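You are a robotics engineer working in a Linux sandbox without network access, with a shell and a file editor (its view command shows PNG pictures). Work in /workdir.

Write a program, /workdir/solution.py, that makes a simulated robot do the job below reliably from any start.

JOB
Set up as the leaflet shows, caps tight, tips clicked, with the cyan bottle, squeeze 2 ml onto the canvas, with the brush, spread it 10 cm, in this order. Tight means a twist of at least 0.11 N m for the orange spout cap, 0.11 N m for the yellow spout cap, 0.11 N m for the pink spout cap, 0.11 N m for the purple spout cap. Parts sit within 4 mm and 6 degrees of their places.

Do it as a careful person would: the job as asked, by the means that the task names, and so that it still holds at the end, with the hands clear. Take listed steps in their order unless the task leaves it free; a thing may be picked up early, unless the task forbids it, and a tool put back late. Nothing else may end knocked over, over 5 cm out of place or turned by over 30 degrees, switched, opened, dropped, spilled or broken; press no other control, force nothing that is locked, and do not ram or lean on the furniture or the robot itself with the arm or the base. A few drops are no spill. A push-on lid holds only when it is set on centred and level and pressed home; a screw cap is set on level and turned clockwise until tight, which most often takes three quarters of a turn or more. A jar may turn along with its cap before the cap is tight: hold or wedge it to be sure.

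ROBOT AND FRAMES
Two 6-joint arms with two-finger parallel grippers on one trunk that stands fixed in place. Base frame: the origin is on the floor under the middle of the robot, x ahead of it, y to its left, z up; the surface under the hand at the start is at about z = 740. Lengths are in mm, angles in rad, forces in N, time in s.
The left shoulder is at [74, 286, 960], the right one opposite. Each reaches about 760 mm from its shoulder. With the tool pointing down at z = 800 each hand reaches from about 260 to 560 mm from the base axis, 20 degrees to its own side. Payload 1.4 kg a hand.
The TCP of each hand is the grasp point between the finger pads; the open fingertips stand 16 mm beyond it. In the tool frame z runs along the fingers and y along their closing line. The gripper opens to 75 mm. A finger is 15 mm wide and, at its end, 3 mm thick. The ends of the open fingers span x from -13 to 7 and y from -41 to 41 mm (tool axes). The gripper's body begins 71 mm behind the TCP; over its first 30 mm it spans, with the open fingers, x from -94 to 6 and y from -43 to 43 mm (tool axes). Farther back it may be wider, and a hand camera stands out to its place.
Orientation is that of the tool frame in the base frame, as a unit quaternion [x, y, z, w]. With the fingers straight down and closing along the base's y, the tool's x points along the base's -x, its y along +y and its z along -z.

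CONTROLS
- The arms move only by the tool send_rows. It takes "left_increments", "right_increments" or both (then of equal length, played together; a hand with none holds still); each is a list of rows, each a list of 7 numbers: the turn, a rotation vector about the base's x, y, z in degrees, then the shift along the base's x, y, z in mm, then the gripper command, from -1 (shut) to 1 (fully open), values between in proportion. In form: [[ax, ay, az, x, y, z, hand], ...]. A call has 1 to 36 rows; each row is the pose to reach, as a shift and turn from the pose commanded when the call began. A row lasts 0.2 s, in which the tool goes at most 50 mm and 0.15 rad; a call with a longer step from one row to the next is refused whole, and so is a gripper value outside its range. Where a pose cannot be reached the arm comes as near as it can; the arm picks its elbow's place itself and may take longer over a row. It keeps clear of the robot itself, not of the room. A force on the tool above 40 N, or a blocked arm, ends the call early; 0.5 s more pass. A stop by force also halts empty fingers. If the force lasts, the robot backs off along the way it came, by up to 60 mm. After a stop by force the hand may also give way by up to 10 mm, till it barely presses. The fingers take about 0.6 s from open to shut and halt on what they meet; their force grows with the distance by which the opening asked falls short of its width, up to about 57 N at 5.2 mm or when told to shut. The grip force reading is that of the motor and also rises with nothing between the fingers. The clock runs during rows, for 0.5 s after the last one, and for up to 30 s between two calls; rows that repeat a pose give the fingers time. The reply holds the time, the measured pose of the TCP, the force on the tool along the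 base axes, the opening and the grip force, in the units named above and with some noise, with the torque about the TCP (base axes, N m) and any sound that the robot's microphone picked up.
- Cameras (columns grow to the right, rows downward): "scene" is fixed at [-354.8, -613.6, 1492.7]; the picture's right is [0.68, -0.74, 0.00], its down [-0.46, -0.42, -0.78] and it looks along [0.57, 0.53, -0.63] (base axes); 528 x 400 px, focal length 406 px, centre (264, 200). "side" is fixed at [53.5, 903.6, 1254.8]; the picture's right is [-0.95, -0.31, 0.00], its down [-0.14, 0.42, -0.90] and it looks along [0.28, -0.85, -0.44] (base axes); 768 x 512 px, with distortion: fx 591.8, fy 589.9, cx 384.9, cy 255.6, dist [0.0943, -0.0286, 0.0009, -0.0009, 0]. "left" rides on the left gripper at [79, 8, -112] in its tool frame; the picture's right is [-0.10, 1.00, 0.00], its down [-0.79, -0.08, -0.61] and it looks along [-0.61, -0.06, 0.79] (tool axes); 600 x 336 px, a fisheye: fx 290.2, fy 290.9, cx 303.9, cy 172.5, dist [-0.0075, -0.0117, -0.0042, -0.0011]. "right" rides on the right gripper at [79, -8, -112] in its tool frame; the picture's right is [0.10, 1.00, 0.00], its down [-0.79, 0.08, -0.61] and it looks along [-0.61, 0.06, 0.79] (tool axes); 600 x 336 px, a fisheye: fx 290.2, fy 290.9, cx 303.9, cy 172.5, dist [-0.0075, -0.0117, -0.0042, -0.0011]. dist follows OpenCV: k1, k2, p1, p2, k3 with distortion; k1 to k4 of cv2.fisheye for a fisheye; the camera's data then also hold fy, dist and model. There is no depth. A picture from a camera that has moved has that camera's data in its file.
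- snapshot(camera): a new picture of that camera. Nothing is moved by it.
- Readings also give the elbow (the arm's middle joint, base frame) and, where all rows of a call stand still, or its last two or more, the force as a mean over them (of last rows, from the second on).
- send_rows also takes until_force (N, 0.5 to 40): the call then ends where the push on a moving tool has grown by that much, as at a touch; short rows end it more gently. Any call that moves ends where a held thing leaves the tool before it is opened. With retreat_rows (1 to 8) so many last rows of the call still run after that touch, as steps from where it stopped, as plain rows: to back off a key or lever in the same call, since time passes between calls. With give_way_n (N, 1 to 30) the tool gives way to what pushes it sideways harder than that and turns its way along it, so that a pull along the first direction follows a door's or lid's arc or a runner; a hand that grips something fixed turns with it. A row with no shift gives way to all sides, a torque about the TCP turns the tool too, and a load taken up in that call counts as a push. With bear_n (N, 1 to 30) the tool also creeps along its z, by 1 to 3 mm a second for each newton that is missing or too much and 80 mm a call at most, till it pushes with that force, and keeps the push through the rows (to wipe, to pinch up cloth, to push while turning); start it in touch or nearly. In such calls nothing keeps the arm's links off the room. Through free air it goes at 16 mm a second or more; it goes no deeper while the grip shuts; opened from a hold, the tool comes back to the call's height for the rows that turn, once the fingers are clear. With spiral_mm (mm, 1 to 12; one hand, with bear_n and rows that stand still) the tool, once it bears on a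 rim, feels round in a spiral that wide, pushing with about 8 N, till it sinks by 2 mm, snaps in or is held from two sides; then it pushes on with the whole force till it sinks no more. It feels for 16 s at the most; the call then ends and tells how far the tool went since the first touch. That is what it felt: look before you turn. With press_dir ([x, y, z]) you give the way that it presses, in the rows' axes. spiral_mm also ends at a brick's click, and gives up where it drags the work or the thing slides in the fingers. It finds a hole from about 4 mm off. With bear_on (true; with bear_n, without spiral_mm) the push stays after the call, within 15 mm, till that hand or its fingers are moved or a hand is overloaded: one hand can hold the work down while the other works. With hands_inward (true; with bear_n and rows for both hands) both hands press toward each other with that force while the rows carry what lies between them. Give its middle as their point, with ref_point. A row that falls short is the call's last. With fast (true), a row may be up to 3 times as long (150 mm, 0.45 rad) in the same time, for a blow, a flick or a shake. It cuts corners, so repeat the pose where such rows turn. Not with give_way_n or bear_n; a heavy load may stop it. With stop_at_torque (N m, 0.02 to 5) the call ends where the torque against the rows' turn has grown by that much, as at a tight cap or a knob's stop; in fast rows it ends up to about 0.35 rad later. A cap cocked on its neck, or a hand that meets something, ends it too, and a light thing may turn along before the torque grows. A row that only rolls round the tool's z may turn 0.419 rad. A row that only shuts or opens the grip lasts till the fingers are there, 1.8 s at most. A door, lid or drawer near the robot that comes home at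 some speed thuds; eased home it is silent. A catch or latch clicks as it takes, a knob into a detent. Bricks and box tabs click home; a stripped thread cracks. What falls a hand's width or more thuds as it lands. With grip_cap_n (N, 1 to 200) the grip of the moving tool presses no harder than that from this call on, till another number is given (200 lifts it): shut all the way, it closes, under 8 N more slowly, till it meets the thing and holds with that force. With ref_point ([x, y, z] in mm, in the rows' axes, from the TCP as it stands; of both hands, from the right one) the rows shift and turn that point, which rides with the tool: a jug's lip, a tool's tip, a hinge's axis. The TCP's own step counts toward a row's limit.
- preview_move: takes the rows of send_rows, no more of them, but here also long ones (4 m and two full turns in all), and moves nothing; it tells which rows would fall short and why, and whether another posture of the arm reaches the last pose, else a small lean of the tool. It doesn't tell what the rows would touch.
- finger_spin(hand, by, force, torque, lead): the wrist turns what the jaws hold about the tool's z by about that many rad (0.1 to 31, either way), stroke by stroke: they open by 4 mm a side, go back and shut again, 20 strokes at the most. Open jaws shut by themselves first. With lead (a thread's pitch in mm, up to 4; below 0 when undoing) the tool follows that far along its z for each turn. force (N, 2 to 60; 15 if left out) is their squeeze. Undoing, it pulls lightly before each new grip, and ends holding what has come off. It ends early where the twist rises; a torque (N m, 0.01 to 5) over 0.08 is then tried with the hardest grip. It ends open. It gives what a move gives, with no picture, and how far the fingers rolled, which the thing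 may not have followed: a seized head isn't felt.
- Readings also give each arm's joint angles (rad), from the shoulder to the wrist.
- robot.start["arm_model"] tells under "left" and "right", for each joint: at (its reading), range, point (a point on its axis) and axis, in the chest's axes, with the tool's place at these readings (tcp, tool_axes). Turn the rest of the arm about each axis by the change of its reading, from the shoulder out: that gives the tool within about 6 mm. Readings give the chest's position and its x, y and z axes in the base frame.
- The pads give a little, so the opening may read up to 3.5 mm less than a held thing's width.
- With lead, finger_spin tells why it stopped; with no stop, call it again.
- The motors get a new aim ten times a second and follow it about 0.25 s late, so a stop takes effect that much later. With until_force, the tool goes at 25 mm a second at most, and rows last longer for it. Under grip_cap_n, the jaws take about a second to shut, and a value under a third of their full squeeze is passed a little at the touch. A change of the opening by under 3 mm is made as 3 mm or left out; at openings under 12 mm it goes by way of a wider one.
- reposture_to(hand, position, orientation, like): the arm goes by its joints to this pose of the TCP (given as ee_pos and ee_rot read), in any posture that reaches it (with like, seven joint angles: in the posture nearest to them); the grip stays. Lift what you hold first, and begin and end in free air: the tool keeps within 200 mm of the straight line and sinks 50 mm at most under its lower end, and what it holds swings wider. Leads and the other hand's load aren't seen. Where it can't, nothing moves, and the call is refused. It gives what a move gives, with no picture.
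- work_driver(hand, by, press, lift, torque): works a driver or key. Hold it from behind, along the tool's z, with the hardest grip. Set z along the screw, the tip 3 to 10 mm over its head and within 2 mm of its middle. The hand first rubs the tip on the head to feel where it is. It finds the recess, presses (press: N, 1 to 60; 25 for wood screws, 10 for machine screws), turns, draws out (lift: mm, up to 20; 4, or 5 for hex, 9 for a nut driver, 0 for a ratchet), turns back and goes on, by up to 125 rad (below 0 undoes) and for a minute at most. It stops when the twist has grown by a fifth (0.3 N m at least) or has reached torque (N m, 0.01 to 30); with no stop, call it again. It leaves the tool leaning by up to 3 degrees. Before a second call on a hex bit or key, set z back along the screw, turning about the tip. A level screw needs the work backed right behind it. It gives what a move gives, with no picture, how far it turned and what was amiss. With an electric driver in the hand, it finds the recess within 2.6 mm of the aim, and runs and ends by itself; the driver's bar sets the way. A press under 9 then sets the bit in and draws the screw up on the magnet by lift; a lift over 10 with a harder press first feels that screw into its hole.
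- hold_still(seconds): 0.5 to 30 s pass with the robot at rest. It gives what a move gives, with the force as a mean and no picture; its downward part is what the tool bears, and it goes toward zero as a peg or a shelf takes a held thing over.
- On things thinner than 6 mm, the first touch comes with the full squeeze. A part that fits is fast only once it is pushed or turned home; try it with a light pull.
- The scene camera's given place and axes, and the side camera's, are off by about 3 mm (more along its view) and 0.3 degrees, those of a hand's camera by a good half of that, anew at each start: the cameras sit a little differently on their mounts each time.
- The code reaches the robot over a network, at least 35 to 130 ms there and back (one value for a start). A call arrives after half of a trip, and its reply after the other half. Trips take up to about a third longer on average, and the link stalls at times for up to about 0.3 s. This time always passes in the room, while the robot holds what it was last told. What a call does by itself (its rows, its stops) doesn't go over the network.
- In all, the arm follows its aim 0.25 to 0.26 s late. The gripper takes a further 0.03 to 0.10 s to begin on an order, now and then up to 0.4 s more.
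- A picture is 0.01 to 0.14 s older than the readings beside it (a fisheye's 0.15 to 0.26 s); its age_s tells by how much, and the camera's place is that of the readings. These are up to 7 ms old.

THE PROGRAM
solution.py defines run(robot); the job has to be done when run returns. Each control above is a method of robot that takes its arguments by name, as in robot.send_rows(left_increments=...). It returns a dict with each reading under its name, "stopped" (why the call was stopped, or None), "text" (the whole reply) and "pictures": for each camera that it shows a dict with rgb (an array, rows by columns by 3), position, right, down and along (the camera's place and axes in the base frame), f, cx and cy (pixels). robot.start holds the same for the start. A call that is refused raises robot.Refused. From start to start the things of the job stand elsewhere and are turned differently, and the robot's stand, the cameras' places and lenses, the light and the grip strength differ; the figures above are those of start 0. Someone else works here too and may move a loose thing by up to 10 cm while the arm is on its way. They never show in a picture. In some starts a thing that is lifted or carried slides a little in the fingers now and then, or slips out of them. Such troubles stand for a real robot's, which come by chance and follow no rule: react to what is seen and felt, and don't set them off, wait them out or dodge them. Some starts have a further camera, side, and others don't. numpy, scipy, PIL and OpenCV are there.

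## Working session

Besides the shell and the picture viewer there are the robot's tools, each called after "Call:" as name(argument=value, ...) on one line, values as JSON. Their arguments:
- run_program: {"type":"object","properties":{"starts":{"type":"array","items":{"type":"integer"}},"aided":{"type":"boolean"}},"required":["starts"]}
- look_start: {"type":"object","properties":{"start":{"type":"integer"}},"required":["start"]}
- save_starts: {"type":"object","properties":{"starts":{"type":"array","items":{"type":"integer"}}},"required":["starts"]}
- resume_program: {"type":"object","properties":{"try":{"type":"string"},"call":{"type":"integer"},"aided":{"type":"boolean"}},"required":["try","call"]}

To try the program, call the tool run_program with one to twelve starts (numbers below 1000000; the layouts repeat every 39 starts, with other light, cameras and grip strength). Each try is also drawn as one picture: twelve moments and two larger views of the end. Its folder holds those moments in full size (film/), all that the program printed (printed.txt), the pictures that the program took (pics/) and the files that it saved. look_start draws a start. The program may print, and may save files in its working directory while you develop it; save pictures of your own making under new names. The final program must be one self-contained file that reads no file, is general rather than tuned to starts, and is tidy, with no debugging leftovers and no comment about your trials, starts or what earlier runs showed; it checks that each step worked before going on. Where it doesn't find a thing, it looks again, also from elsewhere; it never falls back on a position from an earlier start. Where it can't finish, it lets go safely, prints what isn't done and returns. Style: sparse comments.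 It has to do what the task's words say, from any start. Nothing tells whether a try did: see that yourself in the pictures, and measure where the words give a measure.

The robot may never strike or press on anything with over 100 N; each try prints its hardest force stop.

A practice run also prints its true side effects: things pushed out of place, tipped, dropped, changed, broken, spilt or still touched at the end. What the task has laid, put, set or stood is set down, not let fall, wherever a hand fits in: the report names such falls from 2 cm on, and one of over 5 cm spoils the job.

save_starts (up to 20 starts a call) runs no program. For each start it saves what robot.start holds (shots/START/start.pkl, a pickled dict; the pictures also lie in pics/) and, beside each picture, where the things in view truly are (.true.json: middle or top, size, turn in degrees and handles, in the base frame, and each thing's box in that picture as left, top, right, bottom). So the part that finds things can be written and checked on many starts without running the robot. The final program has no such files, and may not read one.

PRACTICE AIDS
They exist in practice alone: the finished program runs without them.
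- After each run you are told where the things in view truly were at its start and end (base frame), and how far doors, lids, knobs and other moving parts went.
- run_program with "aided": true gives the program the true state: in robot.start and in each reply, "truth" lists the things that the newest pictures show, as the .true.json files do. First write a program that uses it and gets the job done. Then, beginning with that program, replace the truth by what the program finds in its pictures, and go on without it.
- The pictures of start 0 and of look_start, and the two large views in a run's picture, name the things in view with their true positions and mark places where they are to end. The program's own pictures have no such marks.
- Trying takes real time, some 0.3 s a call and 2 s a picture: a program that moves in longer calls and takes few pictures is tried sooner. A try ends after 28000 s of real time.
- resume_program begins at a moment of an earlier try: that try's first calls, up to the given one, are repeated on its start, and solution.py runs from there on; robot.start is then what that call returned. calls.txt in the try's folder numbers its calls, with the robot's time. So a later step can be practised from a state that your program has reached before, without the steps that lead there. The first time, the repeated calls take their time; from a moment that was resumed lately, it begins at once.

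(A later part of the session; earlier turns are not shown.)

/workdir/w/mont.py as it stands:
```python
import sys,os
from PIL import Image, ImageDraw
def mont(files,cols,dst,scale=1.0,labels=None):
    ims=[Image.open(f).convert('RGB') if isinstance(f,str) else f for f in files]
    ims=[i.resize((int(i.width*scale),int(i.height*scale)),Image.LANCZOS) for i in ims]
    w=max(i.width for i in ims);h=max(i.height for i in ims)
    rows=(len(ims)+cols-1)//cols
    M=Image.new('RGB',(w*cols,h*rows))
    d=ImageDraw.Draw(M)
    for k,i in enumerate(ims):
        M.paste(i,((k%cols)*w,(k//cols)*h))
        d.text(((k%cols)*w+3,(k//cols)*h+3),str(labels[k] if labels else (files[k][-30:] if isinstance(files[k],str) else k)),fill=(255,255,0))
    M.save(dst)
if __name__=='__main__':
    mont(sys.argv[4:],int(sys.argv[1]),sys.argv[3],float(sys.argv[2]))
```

```bash
cd /workdir/runs; grep -l "cyan" 0[12]*/log.txt | tr '\n' ' '; for s in 1 15 23 27 5 6; do echo == 023 $s; grep -E "grip_cap_n': (2|[0-9]\.|1[0-9])|DOSE|PULSE|volume" 023_start$s/log.txt | sed -E 's/lag \[[^]]*\] miss \[[^]]*\] //; s/ F \[.*T \[[^]]*\]//' | grep -v "': 2[05]" | head -30; done
```

```text
012_start0/log.txt 012_start1/log.txt 012_start2/log.txt 013_start0/log.txt 013_start1/log.txt 013_start2/log.txt 021_start0/log.txt 021_start1/log.txt 021_start2/log.txt 021_start27/log.txt 021_start5/log.txt 021_start6/log.txt 022_start0/log.txt 022_start1/log.txt 022_start15/log.txt 022_start27/log.txt 022_start35/log.txt 022_start6/log.txt 023_start1/log.txt 023_start15/log.txt 023_start23/log.txt 023_start27/log.txt 023_start5/log.txt 023_start6/log.txt 024_start0/log.txt 024_start1/log.txt 024_start10/log.txt 024_start15/log.txt 024_start2/log.txt 024_start23/log.txt 024_start27/log.txt 024_start3/log.txt 024_start35/log.txt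 024_start36/log.txt 024_start5/log.txt 024_start6/log.txt == 023 1
[134 t296 c54]   sent r gap 44.90 gf 5.70 {'grip_cap_n': 2.0} 
[140 t313 c55]   sent r gap 44.60 gf 5.50 {'grip_cap_n': 8.0} 
[141 t315 c55]   sent r gap 44.60 gf 4.60 {'grip_cap_n': 2.0} 
[142 t315 c55] DOSE 8.00 area 0.00 volume 0.00 
[143 t316 c55]   sent r gap 44.60 gf 5.60 {'grip_cap_n': 9.0} 
[144 t317 c55]   sent r gap 44.60 gf 5.10 {'grip_cap_n': 2.0} 
[145 t317 c55] DOSE 9.00 area 0.00 volume 0.00 
[146 t319 c55]   sent r gap 44.60 gf 11.10 {'grip_cap_n': 10.0} 
[147 t320 c55]   sent r gap 44.60 gf 5.80 {'grip_cap_n': 2.0} 
[148 t320 c56] DOSE 10.00 area 556.75 volume 1.97 [-11.36 -76.1    1.  ]
[149 t321 c56]   sent r gap 44.60 gf 6.10 {'grip_cap_n': 10.0} 
[150 t323 c56]   sent r gap 44.60 gf 5.80 {'grip_cap_n': 2.0} 
[151 t323 c56] DOSE 10.00 area 554.25 volume 1.96 [-11.49 -76.09   1.  ]
[152 t324 c56]   sent r gap 44.60 gf 10.90 {'grip_cap_n': 11.0} 
[153 t326 c56]   sent r gap 44.60 gf 5.20 {'grip_cap_n': 2.0} 
[154 t326 c56] DOSE 11.00 area 785.25 volume 3.03 [-13.9  -75.56   1.  ]
== 023 15
[31 t96 c43]   sent r gap 44.50 gf 5.90 {'grip_cap_n': 2.0} 
[35 t101 c43]   sent r gap 44.50 gf 5.40 {'grip_cap_n': 2} 
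[36 t103 c43]   sent r gap 44.50 gf 5.90 {'grip_cap_n': 2} 
[39 t106 c43]   sent r gap 44.50 gf 5.80 {'grip_cap_n': 2} 
[40 t107 c43]   sent r gap 44.50 gf 5.50 {'grip_cap_n': 2} 
[41 t108 c43]   sent r gap 44.50 gf 10.20 {'grip_cap_n': 10} 
[42 t110 c43]   sent r gap 44.50 gf 10.40 {'grip_cap_n': 10} 
[43 t111 c43]   sent r gap 44.50 gf 5.50 {'grip_cap_n': 2} 
[44 t113 c43]   sent r gap 44.50 gf 6.00 {'grip_cap_n': 2} 
[45 t114 c43]   sent r gap 44.50 gf 10.40 {'grip_cap_n': 10} 
[46 t115 c43]   sent r gap 44.50 gf 10.50 {'grip_cap_n': 10} 
[49 t119 c43]   sent r gap 44.50 gf 6.40 {'grip_cap_n': 2} 
[50 t120 c43]   sent r gap 44.50 gf 5.70 {'grip_cap_n': 2} 
[54 t135 c43]   sent r gap 44.50 gf 5.90 {'grip_cap_n': 8.0} 
[55 t137 c43]   sent r gap 44.50 gf 5.70 {'grip_cap_n': 2.0} 
[56 t137 c44] DOSE 8.00 area 0.00 volume 0.00 
[57 t138 c44]   sent r gap 44.50 gf 5.70 {'grip_cap_n': 9.0} 
[58 t139 c44]   sent r gap 44.50 gf 5.30 {'grip_cap_n': 2.0} 
[59 t139 c44] DOSE 9.00 area 0.00 volume 0.00 
[60 t140 c44]   sent r gap 44.50 gf 10.30 {'grip_cap_n': 10.0} 
[61 t142 c44]   sent r gap 44.50 gf 5.40 {'grip_cap_n': 2.0} 
[62 t142 c44] DOSE 10.00 area 260.25 volume 0.76 [-2.84 14.61  1.  ]
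[63 t143 c44]   sent r gap 44.50 gf 10.30 {'grip_cap_n': 10.0} 
[64 t145 c44]   sent r gap 44.50 gf 5.50 {'grip_cap_n': 2.0} 
[65 t145 c44] DOSE 10.00 area 547.75 volume 1.93 [-4.99 13.9   1.  ]
[66 t146 c44]   sent r gap 44.50 gf 10.30 {'grip_cap_n': 10.0} 
[67 t148 c44]   sent r gap 44.50 gf 5.80 {'grip_cap_n': 2.0} 
[68 t148 c44] DOSE 10.00 area 738.75 volume 2.81 [-5.73 16.36  1.  ]
[72 t154 c44]   sent r gap 44.50 gf 5.20 {'grip_cap_n': 8.0} 
[73 t155 c44]   sent r gap 44.50 gf 5.70 {'grip_cap_n': 2.0} 
== 023 23
== 023 27
[149 t353 c63]   sent r gap 49.40 gf 4.00 {'grip_cap_n': 6.0} 
== 023 5
[169 t400 c62]   sent r gap 49.20 gf 4.20 {'grip_cap_n': 6.0} 
== 023 6
```

```bash
cd /workdir/runs; for s in 36 0 6; do echo == $s; awk '/measured cyan/{f=1} f' 024_start$s/log.txt | grep -E "sent|DOSE|PULSE|HOLD" | sed -E 's/lag \[[^]]*\] miss \[[^]]*\] //; s/ F \[.*T \[[^]]*\]//' | head -32; done; cat 024_start36/printed.txt | head; ls ../w
```

```text
== 36
[199 t436 c58]   sent r gap 42.90 gf 5.20  
[200 t438 c58]   sent r gap 42.80 gf 10.70 {'grip_cap_n': 11} 
[200 t438 c58] HOLD 2.00 10.70 42.80
[201 t440 c58]   sent r gap 42.80 gf 10.30 {'grip_cap_n': 11} 
[201 t440 c58] HOLD 1.60 10.30 42.80
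[202 t442 c58]   sent r gap 42.80 gf 10.20 {'grip_cap_n': 11} 
[202 t442 c58] HOLD 1.30 10.20 42.80
[203 t444 c58]   sent r gap 42.80 gf 9.70 {'grip_cap_n': 11} 
[203 t444 c58] HOLD 1.00 9.70 42.80
[204 t447 c58]   sent r gap 42.80 gf 10.30 {'grip_cap_n': 11} 
[204 t447 c58] HOLD 0.80 10.30 42.80
[205 t449 c58]   sent r gap 42.90 gf 5.80 {'grip_cap_n': 11} 
[205 t449 c58] HOLD 0.60 5.80 42.90
[206 t451 c58]   sent r gap 42.50 gf 51.20 {'grip_cap_n': 11} 
[206 t451 c58] HOLD 0.40 51.20 42.50
[207 t453 c58]   sent r gap 43.00 gf 1.10 {'grip_cap_n': 11} 
[207 t453 c58] HOLD 0.20 1.10 43.00
[208 t455 c58]   sent r gap 42.90 gf 4.70 {'grip_cap_n': 2} 
[208 t455 c58] HOLD after 4.70 42.30
[209 t456 c58]   sent r gap 42.90 gf 4.60  
[210 t461 c58]   sent r gap 42.80 gf 4.90  
[211 t466 c58]   sent r gap 42.70 gf 3.90  
[212 t469 c58]   sent l gap 9.30 gf 0.00  
[213 t470 c58]   sent r gap 42.70 gf 3.50  
[214 t472 c58]   sent r gap 42.40 gf 52.10 {'grip_cap_n': 10.5} 
[214 t472 c58] PULSE 1
[215 t473 c58]   sent r gap 42.70 gf 5.90 {'grip_cap_n': 2} 
[216 t475 c58]   sent r gap 42.70 gf 5.60  
[217 t475 c59] DOSE 10.50 volume 10.45 [ -1.19 -82.55   1.  ]
[218 t479 c59]   sent l gap 9.30 gf 0.10  
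[219 t483 c59]   sent r gap 42.70 gf 5.40  
[220 t488 c59]   sent r gap 42.70 gf 5.60  
== 0
[195 t448 c66]   sent r gap 42.80 gf 5.00  
[196 t451 c66]   sent r gap 42.80 gf 11.50 {'grip_cap_n': 11} 
[196 t451 c66] HOLD 2.00 11.50 42.80
[197 t453 c66]   sent r gap 42.80 gf 10.70 {'grip_cap_n': 11} 
[197 t453 c66] HOLD 1.60 10.70 42.80
[198 t455 c66]   sent r gap 42.80 gf 11.60 {'grip_cap_n': 11} 
[198 t455 c66] HOLD 1.30 11.60 42.80
[199 t458 c66]   sent r gap 42.80 gf 11.70 {'grip_cap_n': 11} 
[199 t458 c66] HOLD 1.00 11.70 42.80
[200 t460 c67]   sent r gap 42.80 gf 11.20 {'grip_cap_n': 11} 
[200 t460 c67] HOLD 0.80 11.20 42.80
[201 t462 c67]   sent r gap 42.50 gf 56.20 {'grip_cap_n': 11} 
[201 t462 c67] HOLD 0.60 56.20 42.50
[202 t464 c67]   sent r gap 42.50 gf 55.70 {'grip_cap_n': 11} 
[202 t464 c67] HOLD 0.40 55.70 42.50
[203 t466 c67]   sent r gap 43.60 gf 0.00 {'grip_cap_n': 11} 
[203 t466 c67] HOLD 0.20 0.00 43.60
[204 t468 c67]   sent r gap 42.80 gf 6.50 {'grip_cap_n': 2} 
[204 t468 c67] HOLD after 6.50 None
[205 t470 c67]   sent r gap 42.80 gf 5.80  
[206 t476 c67]   sent l gap 36.70 gf 0.10  
[207 t484 c67]   sent r gap 42.80 gf 6.00  
[208 t490 c67]   sent r gap 42.80 gf 6.30  
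[209 t495 c67]   sent l gap 9.40 gf 0.00  
[210 t496 c67]   sent r gap 42.80 gf 6.20  
[211 t496 c67]   sent r gap 42.80 gf 6.00 {'grip_cap_n': 10.5} 
[212 t498 c67]   sent r gap 42.80 gf 6.30 {'grip_cap_n': 2.0} 
[213 t500 c67]   sent r gap 42.80 gf 5.70  
[214 t500 c68] DOSE 10.50 volume 0.00 
[215 t502 c68]   sent r gap 42.80 gf 6.40  
[216 t503 c68]   sent r gap 42.80 gf 11.60 {'grip_cap_n': 12.0} 
[217 t505 c68]   sent r gap 42.80 gf 6.10 {'grip_cap_n': 2.0} 
== 6
[142 t333 c62]   sent r gap 44.80 gf 3.80  
[143 t335 c62]   sent r gap 44.40 gf 10.20 {'grip_cap_n': 11} 
[143 t335 c62] HOLD 2.00 10.20 44.40
[144 t337 c62]   sent r gap 44.40 gf 10.00 {'grip_cap_n': 11} 
[144 t337 c62] HOLD 1.60 10.00 44.40
[145 t339 c62]   sent r gap 44.40 gf 10.00 {'grip_cap_n': 11} 
[145 t339 c62] HOLD 1.30 10.00 44.40
[146 t342 c62]   sent r gap 44.40 gf 5.60 {'grip_cap_n': 11} 
[146 t342 c62] HOLD 1.00 5.60 44.40
[147 t344 c62]   sent r gap 44.00 gf 51.30 {'grip_cap_n': 11} 
[147 t344 c62] HOLD 0.80 51.30 44.00
[148 t346 c62]   sent r gap 44.00 gf 50.90 {'grip_cap_n': 11} 
[148 t346 c62] HOLD 0.60 50.90 44.00
[149 t348 c62]   sent r gap 44.80 gf 1.00 {'grip_cap_n': 11} 
[149 t348 c62] HOLD 0.40 1.00 44.80
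[150 t349 c62]   sent r gap 44.80 gf 4.70 {'grip_cap_n': 2} 
[150 t349 c62] HOLD after 4.70 43.80
[151 t351 c62]   sent r gap 44.80 gf 5.40  
[152 t356 c62]   sent r gap 44.80 gf 5.30  
[153 t362 c62]   sent r gap 44.80 gf 5.10  
[154 t366 c62]   sent l gap 9.20 gf 0.00  
[155 t367 c62]   sent r gap 44.80 gf 5.40  
[156 t369 c62]   sent r gap 44.80 gf 5.40 {'grip_cap_n': 10.5} 
[156 t369 c62] PULSE 1
[157 t370 c62]   sent r gap 44.80 gf 4.80 {'grip_cap_n': 2} 
[158 t372 c62]   sent r gap 44.80 gf 5.60  
[159 t372 c63] DOSE 10.50 volume 0.00 
[160 t374 c63]   sent r gap 44.80 gf 5.10  
[161 t376 c63]   sent r gap 44.80 gf 5.90 {'grip_cap_n': 12.0} 
[161 t376 c63] PULSE 2
[162 t376 c63]   sent r gap 44.80 gf 5.20 {'grip_cap_n': 2} 
[163 t378 c63]   sent r gap 44.80 gf 5.40  
a.png
b.png
ba.py
ba_P.npy
build.py
c.png
colors.py
crop.py
d.png
dev.py
devhooks.py
dump.py
dumpl.py
dumpv.py
e.png
e1.py
e2.py
e3.py
e4.py
ed.py
errfit.py
errs.py
exp1.py
exp2.py
exp3.py
fit1.pkl
full.py
geo.py
kin.py
lag.pkl
lib0.py
mock.py
mont.py
src
src_old1
src_old2
src_old3
startviews.pkl
t1.py
t10.py
t11.py
t12.py
t13.py
t14.py
t15.py
t16.py
t17.py
t18.py
t19.py
t2.py
t20.py
t21.py
t22.py
t23.py
t24.py
t25.py
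t26.py
t27.py
t28.py
t29.py
t3.py
t30.py
t31.py
t32.py
t33.py
t34.py
t4.py
t5.py
t6.py
t7.py
t8.py
t9.py
trayfit.py
truth.py
v005.pkl
x1.py
x2.py
x3.py
x4.py
x5.py
x6.py
x7.py
xc.py
y1.py
y2.py
y3.py
y4.py
```

```bash
cd /workdir/runs; ls 024_start36/film 024_start15/film; python -c "
from PIL import Image; print(Image.open('024_start36/film.png').size)"
```

```text
024_start15/film:
00_0s.png
01_20s.png
02_39s.png
03_88s.png
04_115s.png
05_142s.png
06_173s.png
07_211s.png
08_254s.png
09_301s.png
10_360s.png
11_424s.png

024_start36/film:
00_0s.png
01_26s.png
02_45s.png
03_105s.png
04_136s.png
05_172s.png
06_207s.png
07_265s.png
08_332s.png
09_423s.png
10_496s.png
11_591s.png
(1280, 1000)
```

View /workdir/runs/024_start36/film.png

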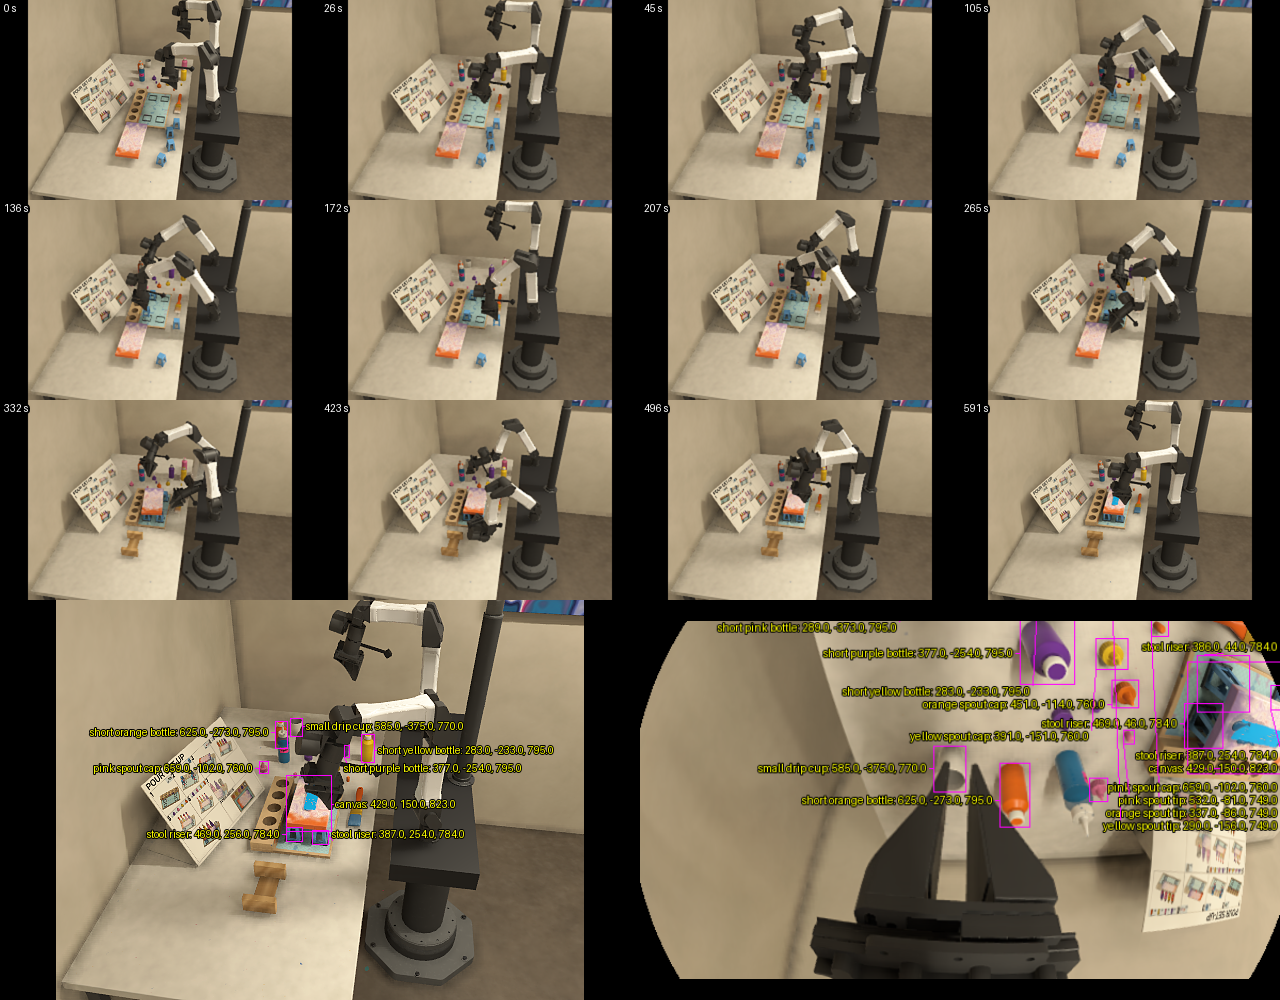

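```bash
cd /workdir/w; cat y3.py; cat ed.py; grep -hE "spil" -r ../runs/*/printed.txt | head; cat ../runs/024_start15/calls.txt | tail -5
```

```text
def blob_test(w):
    cyan, arm = w.cyan, w.arms[1]
    w.locate(cyan, 2.0)
    places = apply(w.tray.pose, grid(np.arange(-170, 200, 10), np.arange(-450, -60, 10), [TABLE]))
    free = np.min([o.distance(places + (0, 0, h)) for o in w.solids() + w.room for h in (8, 50)], 0)
    score = np.minimum(free, 60) - 0.08 * norm(places[:, :2] - (400, -200))
    chosen = []
    while len(chosen) < 12:
        chosen.append(places[score.argmax()]); score[norm(places - chosen[-1]) < 52] = -1e9
    _, arm, hold, pose, _ = w.plan_squeeze(chosen[0] + (0, 0, 20))
    w.pick(arm, cyan, hold)
    home = Site(None, cyan.former, keyed=True)
    for cap in (8, 2, 7, 2, 10, 2, 10, 4, 2):
        arm.grip(0, cap); DEV.note("CAP", cap, arm.squeeze)
        arm.send(np.tile(np.r_[arm.aim, 0], (4, 1)), grip_cap_n=cap); DEV.note("CAP after", cap, arm.squeeze)
    done = 0
    for place in chosen:
        azimuth, dip, spin = grid(np.arange(0, 360, 15), (30, 40, 50, 60), np.arange(0, 360, 15)).T * DEG
        poses = shift(*place + (0, 0, 40)) @ turn("z", azimuth) @ turn("y", np.pi / 2 + dip) @ turn("z", spin) @ NOZZLE
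        tools = poses @ inverse(cyan.local)
        cost = w.rate_way(arm, tools[None], 45, (cyan,), True) + 8 * (np.pi / 2 - dip) ** 2
        if not np.isfinite(cost.min()): continue
        try:
            w.travel(arm, arm.motors(tools[cost.argmin()]))
            if not w.watch(arm, place, (), False): continue
            cells = w.dose(arm, shift(*place), (35, 35), np.zeros(3))
        except Failed as e:
            DEV.note("TROUBLE", e); continue
        DEV.note("BLOB", place, len(cells) * CELL ** 2); done += 1
        DEV.draw(w, w.look(arm), "own", [cyan])
        if done >= 5: break
    w.set_down(arm, home)
    w.travel(arm, PARKED["right"])
    blob = Thing("blob", "tip", "teal"); blob.put(shift(*chosen[0]))
    DEV.draw(w, w.look_at(arm, blob, TABLE + 160), "blob", [blob])


def run(robot):
    w = Painter(Counting(robot)); w.survey(); DEV.save(w, "survey")
    n = start_number()
    if n == 15:
        blob_test(w)
    elif n in (1, 23):
        w.place_risers(); DEV.save(w, "risers")
        w.place_canvas(); DEV.save(w, "canvas")
        w.squeeze_paint(); DEV.save(w, "paint")
        w.spread_paint()
    else:
        k = {27: 0, 5: 0, 6: 2}[n]
        w.place_bottle(k); DEV.save(w, "bottle")
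        w.fit_cap(k); DEV.save(w, "cap")
        w.fit_tip(k); DEV.save(w, "tip")
        w.place_cup()
    for arm in w.arms:
        w.travel(arm, PARKED[arm.side])
    DEV.save(w, "end")
def edit(p,*pairs):
    p='/workdir/w/src/'+p if '/' not in p else p
    s=open(p).read()
    for pair in pairs:
        if len(pair)==2:
            a,b=pair; assert a in s,(p,a); s=s.replace(a,b)
        else:
            a,e,b=pair; i=s.index(a); j=s.index(e,i) if e else len(s); s=s[:i]+b+s[j:]
    open(p,'w').write(s)
179 414.4 s send_rows
180 415.8 s send_rows
181 416.9 s send_rows
182 418.7 s send_rows
183 424.3 s send_rows
```

```bash
cd /workdir/runs; grep -E "slid\?|measured|SLID" 024_start2/log.txt | head -14; echo; grep -B3 -A3 "SLID" 024_start0/log.txt | grep -E "slid|SLID|measured|at grasp"; echo; grep -B3 -A6 "SLID" 024_start[13]/log.txt | grep -E "slid|SLID|measured|at grasp"; sed -n '/canvas hold/,/PLACED canvas/p' 024_start36/log.txt | grep -vE "viewpoints|view |tray|gauge" | cut -c1-220
```

```text
[36 t103 c38]   slid? riser 291.49 0.02 [ 2.99 -0.3  -0.18 -0.04  9.98 -0.22] [0.43 0.26 0.28 0.18 0.35 0.26]
[36 t103 c38] SLID riser
[36 t103 c38] measured riser (np.float64(0.8263339103788746), np.float64(147.0)) [567.2  -10.12 780.67] lean 9.94 | TRUE [573.0, -6.0, 814.0] yaw 0.0 tilt 1
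[39 t110 c39]   slid? riser 54.53 0.04 [-2.9  -0.1   0.81  0.03 -7.39  0.01] [0.5  0.26 0.33 0.16 0.87 0.27]
[39 t110 c39] SLID riser
[39 t110 c39] measured riser (np.float64(0.9028670161309904), np.float64(137.0)) [569.   -10.52 764.41] lean 7.98 | TRUE [567.0, -7.0, 795.0] yaw 0.0 tilt 10
[42 t116 c40]   slid? riser 186.15 -0.01 [ 3.3   0.29 -0.88 -0.07  7.92 -0.12] [0.53 0.26 0.28 0.18 0.34 0.27]
[42 t116 c40] SLID riser
[42 t116 c40] measured riser (np.float64(0.879384361261869), np.float64(137.0)) [565.03  -8.07 760.35] lean 8.21 | TRUE [569.0, -5.0, 794.0] yaw 0.0 tilt 2
[45 t123 c41]   slid? riser 90.38 0.03 [-4.23 -0.32  2.58  0.11 -9.91  0.05] [0.49 0.27 0.4  0.17 0.92 0.28]
[45 t123 c41] SLID riser
[45 t123 c41] measured riser (np.float64(0.9144320626189744), np.float64(138.0)) [569.76  -9.68 765.57] lean 9.26 | TRUE [567.0, -6.0, 796.0] yaw 0.0 tilt 10
[48 t129 c41]   slid? riser 263.57 0.01 [ 4.2   0.35 -2.55 -0.06  9.55  0.  ] [0.55 0.25 0.29 0.18 0.33 0.27]
[48 t129 c41] SLID riser

[84 t212 c50]   slid? riser 42.58 0.02 [ 2.66  0.61 -0.52 -0.28  6.16  0.18] [0.23 0.49 0.33 0.82 0.18 0.23]
[84 t212 c50] SLID riser
[194 t446 c66]   slid? cyan bottle 37.25 0.07 [  1.67  -0.12 -10.59  -0.05   0.54   0.07] [0.84 1.07 0.5  0.99 0.79 0.3 ]
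[194 t446 c66] SLID cyan bottle
[194 t446 c66] measured cyan bottle (np.float64(0.8858234494231468), np.float64(43.0)) [ 322.91 -295.1   772.29] lean 1.15 
[228 t531 c69]   slid? cyan bottle 29.41 0.05 [-0.85  0.34 -9.15 -0.07  0.59  0.03] [0.9  1.08 0.5  1.11 0.98 0.3 ]
[228 t531 c69] SLID cyan bottle
[228 t531 c69] measured cyan bottle (np.float64(0.9155091076362424), np.float64(41.0)) [ 327.29 -292.77  769.07] lean 1.04 

024_start1/log.txt-[189 t452 c61]   slid? brush 26.34 -0.00 [ 2.89 -0.1  -5.97 -0.07  1.58 -0.08] [0.52 0.89 0.86 0.19 0.29 0.15]
024_start1/log.txt:[189 t452 c61] SLID brush
024_start1/log.txt-[189 t452 c61] measured brush (np.float64(0.8088631048435118), np.float64(82.0)) [329.75  37.91 769.81] lean 0.98 
024_start3/log.txt-[36 t104 c39]   slid? riser 26.50 0.03 [ 4.59 -0.24  3.88 -0.01  1.08  0.07] [0.35 0.25 0.29 0.15 0.36 0.25]
024_start3/log.txt:[36 t104 c39] SLID riser
024_start3/log.txt-[36 t104 c39] measured riser (np.float64(0.8151550524575369), np.float64(175.0)) [521.4  -58.84 777.96] lean 0.99 | TRUE [521.0, -54.0, 808.0] yaw -180.0 tilt 1
024_start3/log.txt-[199 t476 c64]   slid? brush 28.43 0.04 [ 0.73 -0.34 -5.74 -0.09  2.02  0.03] [0.52 0.94 0.86 0.19 0.29 0.15]
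024_start3/log.txt:[199 t476 c64] SLID brush
024_start3/log.txt-[199 t476 c64] measured brush (np.float64(0.8231466308472648), np.float64(63.0)) [325.88  -9.63 771.22] lean 1.36 
[111 t257 c45] canvas hold [-65. -48.] 40.00 1.00 24.00 16.00 1.69 5.41
[112 t265 c45]   sent l lag [ -2.   4.   3. -12.   1.   4.] miss [-0.1 -0.3 -0.1] gap 44.40 gf 0.00 F [-0.2, 0.1, 0.5] T [-0.02, 0.05, -0.01]  
[114 t269 c45]   sent l lag [-1. -4.  4. -1.  7. -1.] miss [-1.2  0.4  1.1] gap 44.40 gf 0.00 F [0.1, 0.0, -0.9] T [0.01, 0.0, 0.01]  
[114 t269 c45] settle [-1.18  0.4   1.09  2.62 -1.73  3.87]
[115 t271 c45]   sent l lag [-1.  3.  3. -7. -2.  6.] miss [ 0.5 -0.7 -1. ] gap 44.40 gf 0.00 F [-1.1, -0.6, 1.6] T [0.01, 0.02, 0.02]  
[115 t271 c45] at grasp [ 0.54 -0.7  -1.03  0.12  0.17 -0.49]
[117 t273 c45]   sent l lag [-2.  2. 10. 17. -4. -4.] miss [-4.2 -1.3 -6.3] gap 0.00 gf 36.20 F [-0.2, -0.28, 0.9] T [0.01, -0.09, -0.01] {'grip_cap_n': 200} 
[117 t273 c45] gripped [-4.16 -1.32 -6.26 -0.35  1.57 -0.42]
[118 t274 c45]   sent l lag [-2. -2.  5.  9.  1. -4.] miss [-1.5 -0.9 -2.4] gap 44.40 gf 0.10 F [-0.06, -0.29, 0.74] T [0.02, 0.01, 0.03]  
[119 t276 c45]   sent l lag [ -1. -15.   3.  16.   2.  -5.] miss [ 0.  -0.3  1.6] gap 44.40 gf 0.10 F [1.3, 1.6, -2.9] T [-0.04, -0.05, -0.06]  
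[119 t276 c45] TROUBLE the fingers missed the canvas
[120 t277 c45]   sent l lag [ -3. -16.   2.  19.   5.  -8.] miss [ 0.1 -0.7  1.7] gap 56.40 gf 0.10 F [-0.41, 0.23, -0.77] T [0.02, -0.03, 0.02]  
[121 t279 c45]   sent l lag [ -2. -14.   3.  10.   2.   0.] miss [ 0.  -0.4  2.2] gap 56.40 gf 0.00 F [1.8, -0.4, -2.7] T [0.03, 0.01, 0.03]  
[122 t283 c45]   sent l lag [ 1. -8. -6.  7.  1.  3.] miss [0.8 0.5 4.3] gap 10.20 gf 0.00 F [-0.9, -0.5, -0.4] T [0.02, -0.03, 0.0]  
[123 t283 c45] refit canvas 0.65 57.00 [ 4.1   4.45 -0.03 -0.   -0.    2.72] [1.25 0.81]
[123 t283 c46] canvas hold [-65.  64.] 30.00 1.00 24.00 20.00 1.78 2.19
[124 t289 c46]   sent l lag [-0.  7. -3. -9.  1.  3.] miss [ 1.7  0.6 -0.1] gap 44.20 gf 0.10 F [0.1, -0.5, 1.5] T [-0.04, 0.02, 0.02]  
[126 t292 c46]   sent l lag [ 0.  2.  2. -9. -0.  7.] miss [0.7 0.2 0.7] gap 44.20 gf 0.00 F [-0.1, -0.5, 1.1] T [-0.01, 0.06, 0.02]  
[126 t292 c46] settle [ 0.75  0.19  0.76  6.41 -2.57 -5.81]
[127 t295 c46]   sent l lag [ 4.  3. -1. -2. -3.  3.] miss [-0.4  1.4 -1.2] gap 44.20 gf 0.00 F [-2.6, -1.4, 4.0] T [0.05, -0.08, -0.03]  
[127 t295 c46] at grasp [-0.35  1.44 -1.24 -0.11  0.08 -0.01]
[129 t296 c46]   sent l lag [ -1.   9.   6.  60. -11.   0.] miss [ -6.   -5.1 -19.3] gap 17.80 gf 52.80 F [-0.96, -0.54, 1.97] T [0.1, -0.21, 0.08] {'grip_cap_n': 200} 
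[129 t296 c46] gripped [ -6.    -5.15 -19.3   -2.11   3.86  -0.74]
[130 t298 c46]   sent l lag [ -1. -11.  -5. -33.  -1.   2.] miss [ 3.1 -0.   4.9] gap 17.50 gf 52.90 F [-0.5, 0.9, -3.0] T [0.08, 0.01, 0.04]  
[131 t303 c46]   sent r lag [-2. -3.  3.  2. -4.  2.] miss [-1.3 -0.8 -0.1] gap 10.30 gf 0.10 F [1.3, 1.0, -1.2] T [0.05, 0.0, -0.04]  
[132 t310 c46]   sent l lag [ -3.   3.  -5.  -7.  22. -10.] miss [ 0.2 -1.3 -0.8] gap 17.50 gf 52.50 F [-0.5, -0.7, -0.5] T [0.06, 0.1, -0.01]  
[133 t315 c46]   sent r lag [  1.   1.  12. -15.   2.  -0.] miss [-0.1  0.8 -3.2] gap 10.30 gf 0.00 F [-3.9, -3.3, -1.8] T [-0.04, -0.01, 0.01]  
[135 t315 c47]   slid? canvas 7.34 0.00 [-1.73  0.91 11.25 -0.17  3.38 -0.34] [0.5  0.36 0.54 0.23 0.18 0.21]
[135 t315 c47] measured canvas (np.float64(0.8561508573334793), np.float64(87.0)) [431.2  148.92 881.6 ] lean 19.72 | TRUE [442.0, 158.0, 890.0] yaw -85.0 tilt 18
[136 t320 c47]   sent l lag [-1. -4. -8. -7. 17. -9.] miss [ 1.6 -2.3  1. ] gap 17.50 gf 52.70 F [-1.0, 0.2, -0.3] T [0.12, 0.09, 0.0]  
[136 t320 c47] settle [  1.58  -2.27   0.98 -17.49 -11.98   4.58]
[138 t320 c47]   slid? canvas 5.80 0.01 [-1.22  0.22  3.72 -0.09  0.28 -0.3 ] [0.47 0.33 0.53 0.22 0.19 0.19]
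[138 t320 c48] measured canvas (np.float64(0.86655518248841), np.float64(91.0)) [426.8  148.01 855.61] lean 19.99 | TRUE [435.0, 156.0, 865.0] yaw -88.0 tilt 19
[138 t320 c48] canvas miss [ 0.22  2.45 -2.51  0.83  0.37  0.31]
[139 t324 c48]   sent l lag [ -2. -10.  -3.  -0.  17. -17.] miss [-1.2  0.7  0. ] gap 17.50 gf 53.00 F [-0.5, 2.3, 0.9] T [0.06, 0.09, -0.01]  
[139 t324 c48] settle [-1.19  0.74  0.04 -6.32 -1.86  3.28]
[141 t324 c48]   slid? canvas 6.40 0.00 [-1.25  0.39  3.63 -0.13  0.29 -0.4 ] [0.45 0.32 0.52 0.21 0.19 0.17]
[141 t324 c48] measured canvas (np.float64(0.8744355115023527), np.float64(88.0)) [426.28 144.01 858.72] lean 19.81 | TRUE [434.0, 152.0, 868.0] yaw -89.0 tilt 19
[141 t324 c48] canvas miss [ 0.04 -0.77 -0.28  0.42 -0.01 -0.17]
[142 t327 c48]   sent l lag [ -4.  -6.  -0. -13.  13.  -8.] miss [-0.5 -0.5 -0.8] gap 17.50 gf 53.00 F [0.6, -2.5, -0.7] T [0.11, 0.19, -0.02]  
[142 t327 c48] touched [ 0.46  0.54 -1.16  0.09 -0.04  0.31]
[144 t330 c48]   sent l lag [-6.  3. -1. -1.  5. -4.] miss [-0.3 -1.8 -0.5] gap 36.60 gf 0.20 F [-0.4, 0.9, 1.2] T [0.02, 0.02, 0.02]  
[146 t332 c48]   sent l lag [ -6.  -9. -13.  35.   5. -23.] miss [-0.2 -2.6  3. ] gap 36.60 gf 0.10 F [0.6, 0.3, -1.7] T [-0.04, 0.04, 0.0]  
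[147 t332 c48] PLACED canvas [0.07 4.42 0.   0.   0.   5.44]
[147 t332 c49] canvas hold [  8. 125.] -55.00 -1.00 5.00 3.00 3.34 7.47
[148 t339 c50]   sent r lag [-5. -4.  3. -1. -7. -3.] miss [-1.  -2.4  0.3] gap 10.30 gf 0.10 F [3.8, -1.4, 3.3] T [0.09, 0.11, 0.03]  
[149 t346 c51]   sent l lag [-2.  0.  6. -5. -1. -4.] miss [ 49.   76.9 -62.6] gap 43.60 gf 0.10 F [0.1, 0.7, 1.1] T [0.04, 0.05, 0.02]  
[150 t352 c51]   sent l lag [ 0. -5. -0. 19.  1. 17.] miss [-0.2  0.2 -0.1] gap 43.60 gf 0.10 F [-2.1, 0.0, 2.0] T [-0.02, 0.03, 0.01]  
[152 t357 c51]   sent l lag [ 1. -5.  6.  4.  3.  6.] miss [-0.6  0.1  0.4] gap 43.60 gf 0.10 F [-0.7, 0.4, 0.0] T [0.02, 0.02, -0.01]  
[152 t357 c51] settle [-0.57  0.15  0.38  0.17  1.98  1.67]
[153 t360 c51]   sent l lag [  2.   6.  -1. -20.   3.  -5.] miss [ 0.8  1.1 -0.3] gap 43.60 gf 0.00 F [-0.2, 0.5, 1.3] T [-0.03, -0.01, 0.02]  
[153 t360 c51] at grasp [ 0.77  1.06 -0.33  0.05 -0.45  0.15]
[155 t361 c51]   sent l lag [ 2.  1.  3.  8. -2. 17.] miss [-1.3  0.3 -2.1] gap 18.10 gf 52.70 F [0.44, 0.01, 1.44] T [-0.43, -0.22, 0.12] {'grip_cap_n': 200} 
[155 t361 c51] gripped [-1.25  0.3  -2.06  0.2  -0.06 -0.18]
[156 t362 c51]   sent l lag [  4. -12.   2.  -2. -11.  -8.] miss [-0.9  1.1  2.1] gap 17.50 gf 52.80 F [1.9, 0.5, -5.4] T [0.12, 0.02, -0.04]  
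[157 t364 c51]   sent l lag [ -0.   1.   1. -12. -11. -15.] miss [-1.9 -0.8 -0.8] gap 17.50 gf 53.10 F [0.2, -0.2, 0.4] T [0.15, -0.03, -0.01]  
[158 t370 c51]   sent r lag [ 4.  6. -1. -8. -7. -7.] miss [-0.1  2.2 -1.6] gap 10.30 gf 0.00 F [-0.9, -2.6, -0.6] T [0.06, 0.01, 0.02]  
[160 t370 c51]   slid? canvas 34.64 0.44 [-14.02  -0.56  11.13   0.44  -0.23  -0.09] [0.45 0.55 0.5  0.2  0.2  0.13]
[160 t370 c51] SLID canvas
[160 t370 c52] measured canvas (np.float64(0.8682780339167668), np.float64(65.0)) [444.65 142.02 850.43] lean 2.72 | TRUE [451.0, 149.0, 859.0] yaw -89.0 tilt 3
[161 t374 c52]   sent l lag [  1.  -5.  -2.  16. -15.  -2.] miss [-1.8 -0.1 -0.8] gap 17.50 gf 53.30 F [0.0, 0.6, -0.4] T [0.09, 0.01, -0.02]  
[161 t374 c52] settle [ -1.74  -0.14  -0.81 -12.03  18.33 -10.04]
[163 t374 c52]   slid? canvas 0.60 -0.01 [-0.65 -0.48 -0.15  0.04 -0.05 -0.22] [0.41 0.49 0.47 0.19 0.18 0.13]
[163 t374 c52] measured canvas (np.float64(0.8734739330452932), np.float64(71.0)) [425.74 142.   828.58] lean 3.11 | TRUE [431.0, 148.0, 837.0] yaw -89.0 tilt 3
[163 t374 c52] canvas miss [ 1.28  1.42  0.61  0.56 -0.99  0.58]
[164 t378 c52]   sent l lag [  0. -11.   3.  14. -13.   2.] miss [-0.9 -0.5  1. ] gap 17.40 gf 53.00 F [0.5, 0.3, -3.7] T [0.16, -0.06, 0.03]  
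[164 t378 c52] settle [-0.85 -0.5   1.04 -0.44  0.69 -3.64]
[166 t378 c52]   slid? canvas 0.34 -0.00 [-0.4  -0.2   0.03 -0.09 -0.03 -0.14] [0.41 0.45 0.48 0.18 0.2  0.13]
[166 t378 c53] measured canvas (np.float64(0.8286275106763082), np.float64(63.0)) [422.6  140.34 827.16] lean 3.04 | TRUE [428.0, 146.0, 836.0] yaw -90.0 tilt 3
[166 t378 c53] canvas miss [-0.36 -0.04 -1.72  0.07 -0.04  0.03]
[167 t380 c53]   sent l lag [ 2.  1.  2.  8. -9.  1.] miss [-0.9  0.3 -2.6] gap 17.40 gf 53.30 F [2.7, 1.0, -2.9] T [0.06, 0.08, -0.01]  
[167 t380 c53] touched [ 0.83 -0.33  0.64  0.1  -0.37 -0.23]
[169 t383 c53]   sent l lag [ 3. -2. -2. 23. -3. 16.] miss [-0.1  1.  -1.2] gap 36.50 gf 0.00 F [-1.5, -0.5, 1.2] T [-0.02, 0.0, 0.01]  
[171 t386 c53]   sent l lag [  3.  -5. -11.  34.  -7.  22.] miss [1.2 2.1 2.1] gap 36.50 gf 0.10 F [0.0, -1.1, -1.7] T [-0.01, -0.01, 0.01]  
[172 t386 c53] PLACED canvas [-1.59 -3.26  0.    0.    0.    0.01]
[172 t386 c54] canvas hold [ -8. 125.] -55.00 -1.00 5.00 5.00 5.02 4.29
[173 t388 c54]   sent l lag [  1. -15.  -7.  51.   4.  36.] miss [0.8 1.2 2.2] gap 44.50 gf 0.10 F [1.6, 0.4, -2.0] T [0.01, 0.0, 0.01]  
[175 t395 c54]   sent l lag [ 1. -7.  4.  6. -1.  8.] miss [-0.6  0.2  1.1] gap 44.50 gf 0.00 F [-1.8, 0.6, 2.0] T [-0.02, 0.04, -0.01]  
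[175 t395 c54] settle [-0.6   0.2   1.09 -0.43 -2.94 -2.13]
[176 t398 c54]   sent l lag [ 1. -7.  2. 19.  2. 17.] miss [ 0.2  0.5 -0.3] gap 44.50 gf 0.10 F [-0.2, 0.2, 0.8] T [-0.02, -0.02, -0.03]  
[176 t398 c54] at grasp [ 0.21  0.46 -0.35  0.13  0.08  0.  ]
[178 t399 c54]   sent l lag [ 0. -7.  3. 27.  2. 38.] miss [-0.5 -0.  -1.8] gap 18.10 gf 52.80 F [0.13, -0.43, 1.5] T [-0.42, -0.12, 0.12] {'grip_cap_n': 200} 
[178 t399 c54] gripped [-0.46 -0.04 -1.8   0.61 -0.45 -0.16]
[179 t401 c54]   sent l lag [  1. -16.   5.  18. -14.   6.] miss [-2.1 -0.5  1.2] gap 17.50 gf 53.30 F [2.3, -0.1, -2.5] T [0.15, 0.0, -0.01]  
[180 t402 c54]   sent l lag [  1. -18.  -4.  11. -17.  -2.] miss [0.1 0.4 4. ] gap 17.50 gf 52.80 F [-1.0, -0.2, -2.1] T [0.12, 0.01, 0.0]  
[182 t402 c55]   slid? canvas 1.44 -0.00 [ 0.09 -0.41  1.45  0.35  0.01 -0.08] [0.41 0.54 0.44 0.18 0.17 0.14]
[182 t402 c55] measured canvas (np.float64(0.8816806674003601), np.float64(64.0)) [424.88 141.07 851.47] lean 4.72 | TRUE [431.0, 148.0, 861.0] yaw -89.0 tilt 4
[183 t406 c55]   sent l lag [  2.  -8.  -2.  10. -17.  -6.] miss [-1.1  0.   0.8] gap 17.50 gf 52.80 F [-0.9, 0.8, -1.3] T [0.14, 0.0, 0.01]  
[183 t406 c55] settle [ -1.09   0.04   0.81 -11.74  12.35  -7.74]
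[185 t406 c55]   slid? canvas 0.66 -0.02 [-0.69 -0.54 -0.4   0.15 -0.1  -0.17] [0.4  0.51 0.46 0.18 0.19 0.13]
[185 t406 c55] measured canvas (np.float64(0.849494760686701), np.float64(66.0)) [425.49 143.91 831.86] lean 5.05 | TRUE [432.0, 150.0, 841.0] yaw -89.0 tilt 5
[185 t406 c55] canvas miss [ 0.18  1.02 -0.87  0.5  -0.79  0.46]
[186 t409 c55]   sent l lag [  1.   5.   1.  -9. -10. -13.] miss [-0.9 -0.5 -2.7] gap 17.50 gf 53.10 F [-0.1, 0.5, -0.4] T [0.08, 0.02, -0.02]  
[186 t409 c55] touched [ 0.93  0.5   0.7   0.4  -0.64 -0.06]
[188 t413 c56]   sent l lag [ 3. -4. -2. 29. -3. 17.] miss [-0.3  0.8 -0.9] gap 36.70 gf 0.00 F [-0.2, 0.2, -0.1] T [0.05, 0.02, -0.03]  
[190 t415 c56]   sent l lag [  4. -16. -28. 109.  -3.  73.] miss [1.9 2.9 3.8] gap 36.70 gf 0.00 F [-0.1, -1.6, 0.1] T [0.03, -0.03, 0.03]  
[191 t415 c56] PLACED canvas [-0.19 -0.51  0.    0.    0.    0.33]
```

```bash
cd /workdir/runs; grep -nE "view |slid\?" 024_start2/log.txt | sed -n 12,24p | cut -c1-150; grep -c "canvas hold" 024_start*/log.txt; grep "PLACED canvas" 024_start*/log.txt; grep "canvas hold" 024_start{0,1,3,6,15}/log.txt; ls 024_start2/v | head -20 | tr '\n' ' '
```

```text
93:[28 t82 c37] view 12 left - tray [526.72  96.22  -0.16]
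105:[35 t103 c38] view 13 right placed tray [526.52  96.12  -0.16]
107:[36 t103 c38] view 14 left placed tray [526.54  96.21  -0.13]
108:[36 t103 c38]   slid? riser 291.49 0.02 [ 2.99 -0.3  -0.18 -0.04  9.98 -0.22] [0.43 0.26 0.28 0.18 0.35 0.26]
117:[38 t110 c39] view 15 right placed tray [526.49  96.18  -0.13]
119:[39 t110 c39] view 16 left placed tray [526.43  96.14  -0.13]
120:[39 t110 c39]   slid? riser 54.53 0.04 [-2.9  -0.1   0.81  0.03 -7.39  0.01] [0.5  0.26 0.33 0.16 0.87 0.27]
130:[41 t116 c39] view 17 right placed tray [526.4   96.13  -0.13]
132:[42 t116 c39] view 18 left placed tray [526.41  96.14  -0.13]
133:[42 t116 c40]   slid? riser 186.15 -0.01 [ 3.3   0.29 -0.88 -0.07  7.92 -0.12] [0.53 0.26 0.28 0.18 0.34 0.27]
143:[44 t123 c40] view 19 right placed tray [526.39  96.12  -0.13]
145:[45 t123 c40] view 20 left placed tray [526.35  96.11  -0.14]
146:[45 t123 c41]   slid? riser 90.38 0.03 [-4.23 -0.32  2.58  0.11 -9.91  0.05] [0.49 0.27 0.4  0.17 0.92 0.28]
024_start0/log.txt:3
024_start1/log.txt:1
024_start10/log.txt:0
024_start15/log.txt:2
024_start2/log.txt:0
024_start23/log.txt:0
024_start27/log.txt:0
024_start3/log.txt:1
024_start35/log.txt:0
024_start36/log.txt:4
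024_start5/log.txt:0
024_start6/log.txt:1
024_start0/log.txt:[141 t340 c58] PLACED canvas [-0.57 -2.96  0.    0.    0.    1.9 ]
024_start0/log.txt:[165 t383 c62] PLACED canvas [-1.52  2.36  0.    0.    0.    0.26]
024_start0/log.txt:[186 t422 c64] PLACED canvas [0.36 0.48 0.   0.   0.   0.68]
024_start1/log.txt:[126 t293 c52] PLACED canvas [-1.7   1.6   0.    0.    0.    0.33]
024_start15/log.txt:[130 t304 c55] PLACED canvas [-1.65 -2.13  0.    0.    0.    1.78]
024_start15/log.txt:[154 t346 c58] PLACED canvas [-0.24  2.47  0.    0.    0.   -0.04]
024_start3/log.txt:[132 t312 c54] PLACED canvas [-2.16 -1.26  0.    0.    0.    1.33]
024_start36/log.txt:[147 t332 c48] PLACED canvas [0.07 4.42 0.   0.   0.   5.44]
024_start36/log.txt:[172 t386 c53] PLACED canvas [-1.59 -3.26  0.    0.    0.    0.01]
024_start36/log.txt:[191 t415 c56] PLACED canvas [-0.19 -0.51  0.    0.    0.    0.33]
024_start6/log.txt:[133 t305 c60] PLACED canvas [-1.14  0.28  0.    0.    0.    1.75]
024_start0/log.txt:[119 t289 c55] canvas hold [  8. 125.] -50.00 -1.00 13.00 20.00 1.81 2.06
024_start0/log.txt:[141 t340 c59] canvas hold [  0. 125.] -75.00 -1.00 10.00 10.00 1.75 1.91
024_start0/log.txt:[165 t383 c62] canvas hold [  0. 125.] -70.00 -1.00 10.00 10.00 1.83 1.83
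024_start1/log.txt:[105 t246 c50] canvas hold [-65.  64.] 25.00 1.00 20.00 5.00 2.49 3.86
024_start3/log.txt:[111 t266 c52] canvas hold [  8. 125.] -35.00 -1.00 0.00 13.00 2.66 3.74
024_start6/log.txt:[111 t255 c57] canvas hold [  0. 125.] -50.00 -1.00 13.00 16.00 2.61 2.03
024_start15/log.txt:[105 t249 c52] canvas hold [  8. 125.] -40.00 -1.00 7.00 20.00 5.22 2.24
024_start15/log.txt:[130 t304 c55] canvas hold [  0. 125.] -65.00 -1.00 10.00 7.00 2.12 3.10
001.jpg 002.jpg 003.jpg 004.jpg 005.jpg 006.jpg 007.jpg 008.jpg 009.jpg 010.jpg 011.jpg 012.jpg 013.jpg 014.jpg 015.jpg 016.jpg 017.jpg 018.jpg 019.jpg 020.jpg 
```

```bash
cd /workdir/runs/024_start2; python ../../w/mont.py 2 1 /tmp/m.png v/013.jpg v/014.jpg v/015.jpg v/016.jpg
```

```text
(no output)
```

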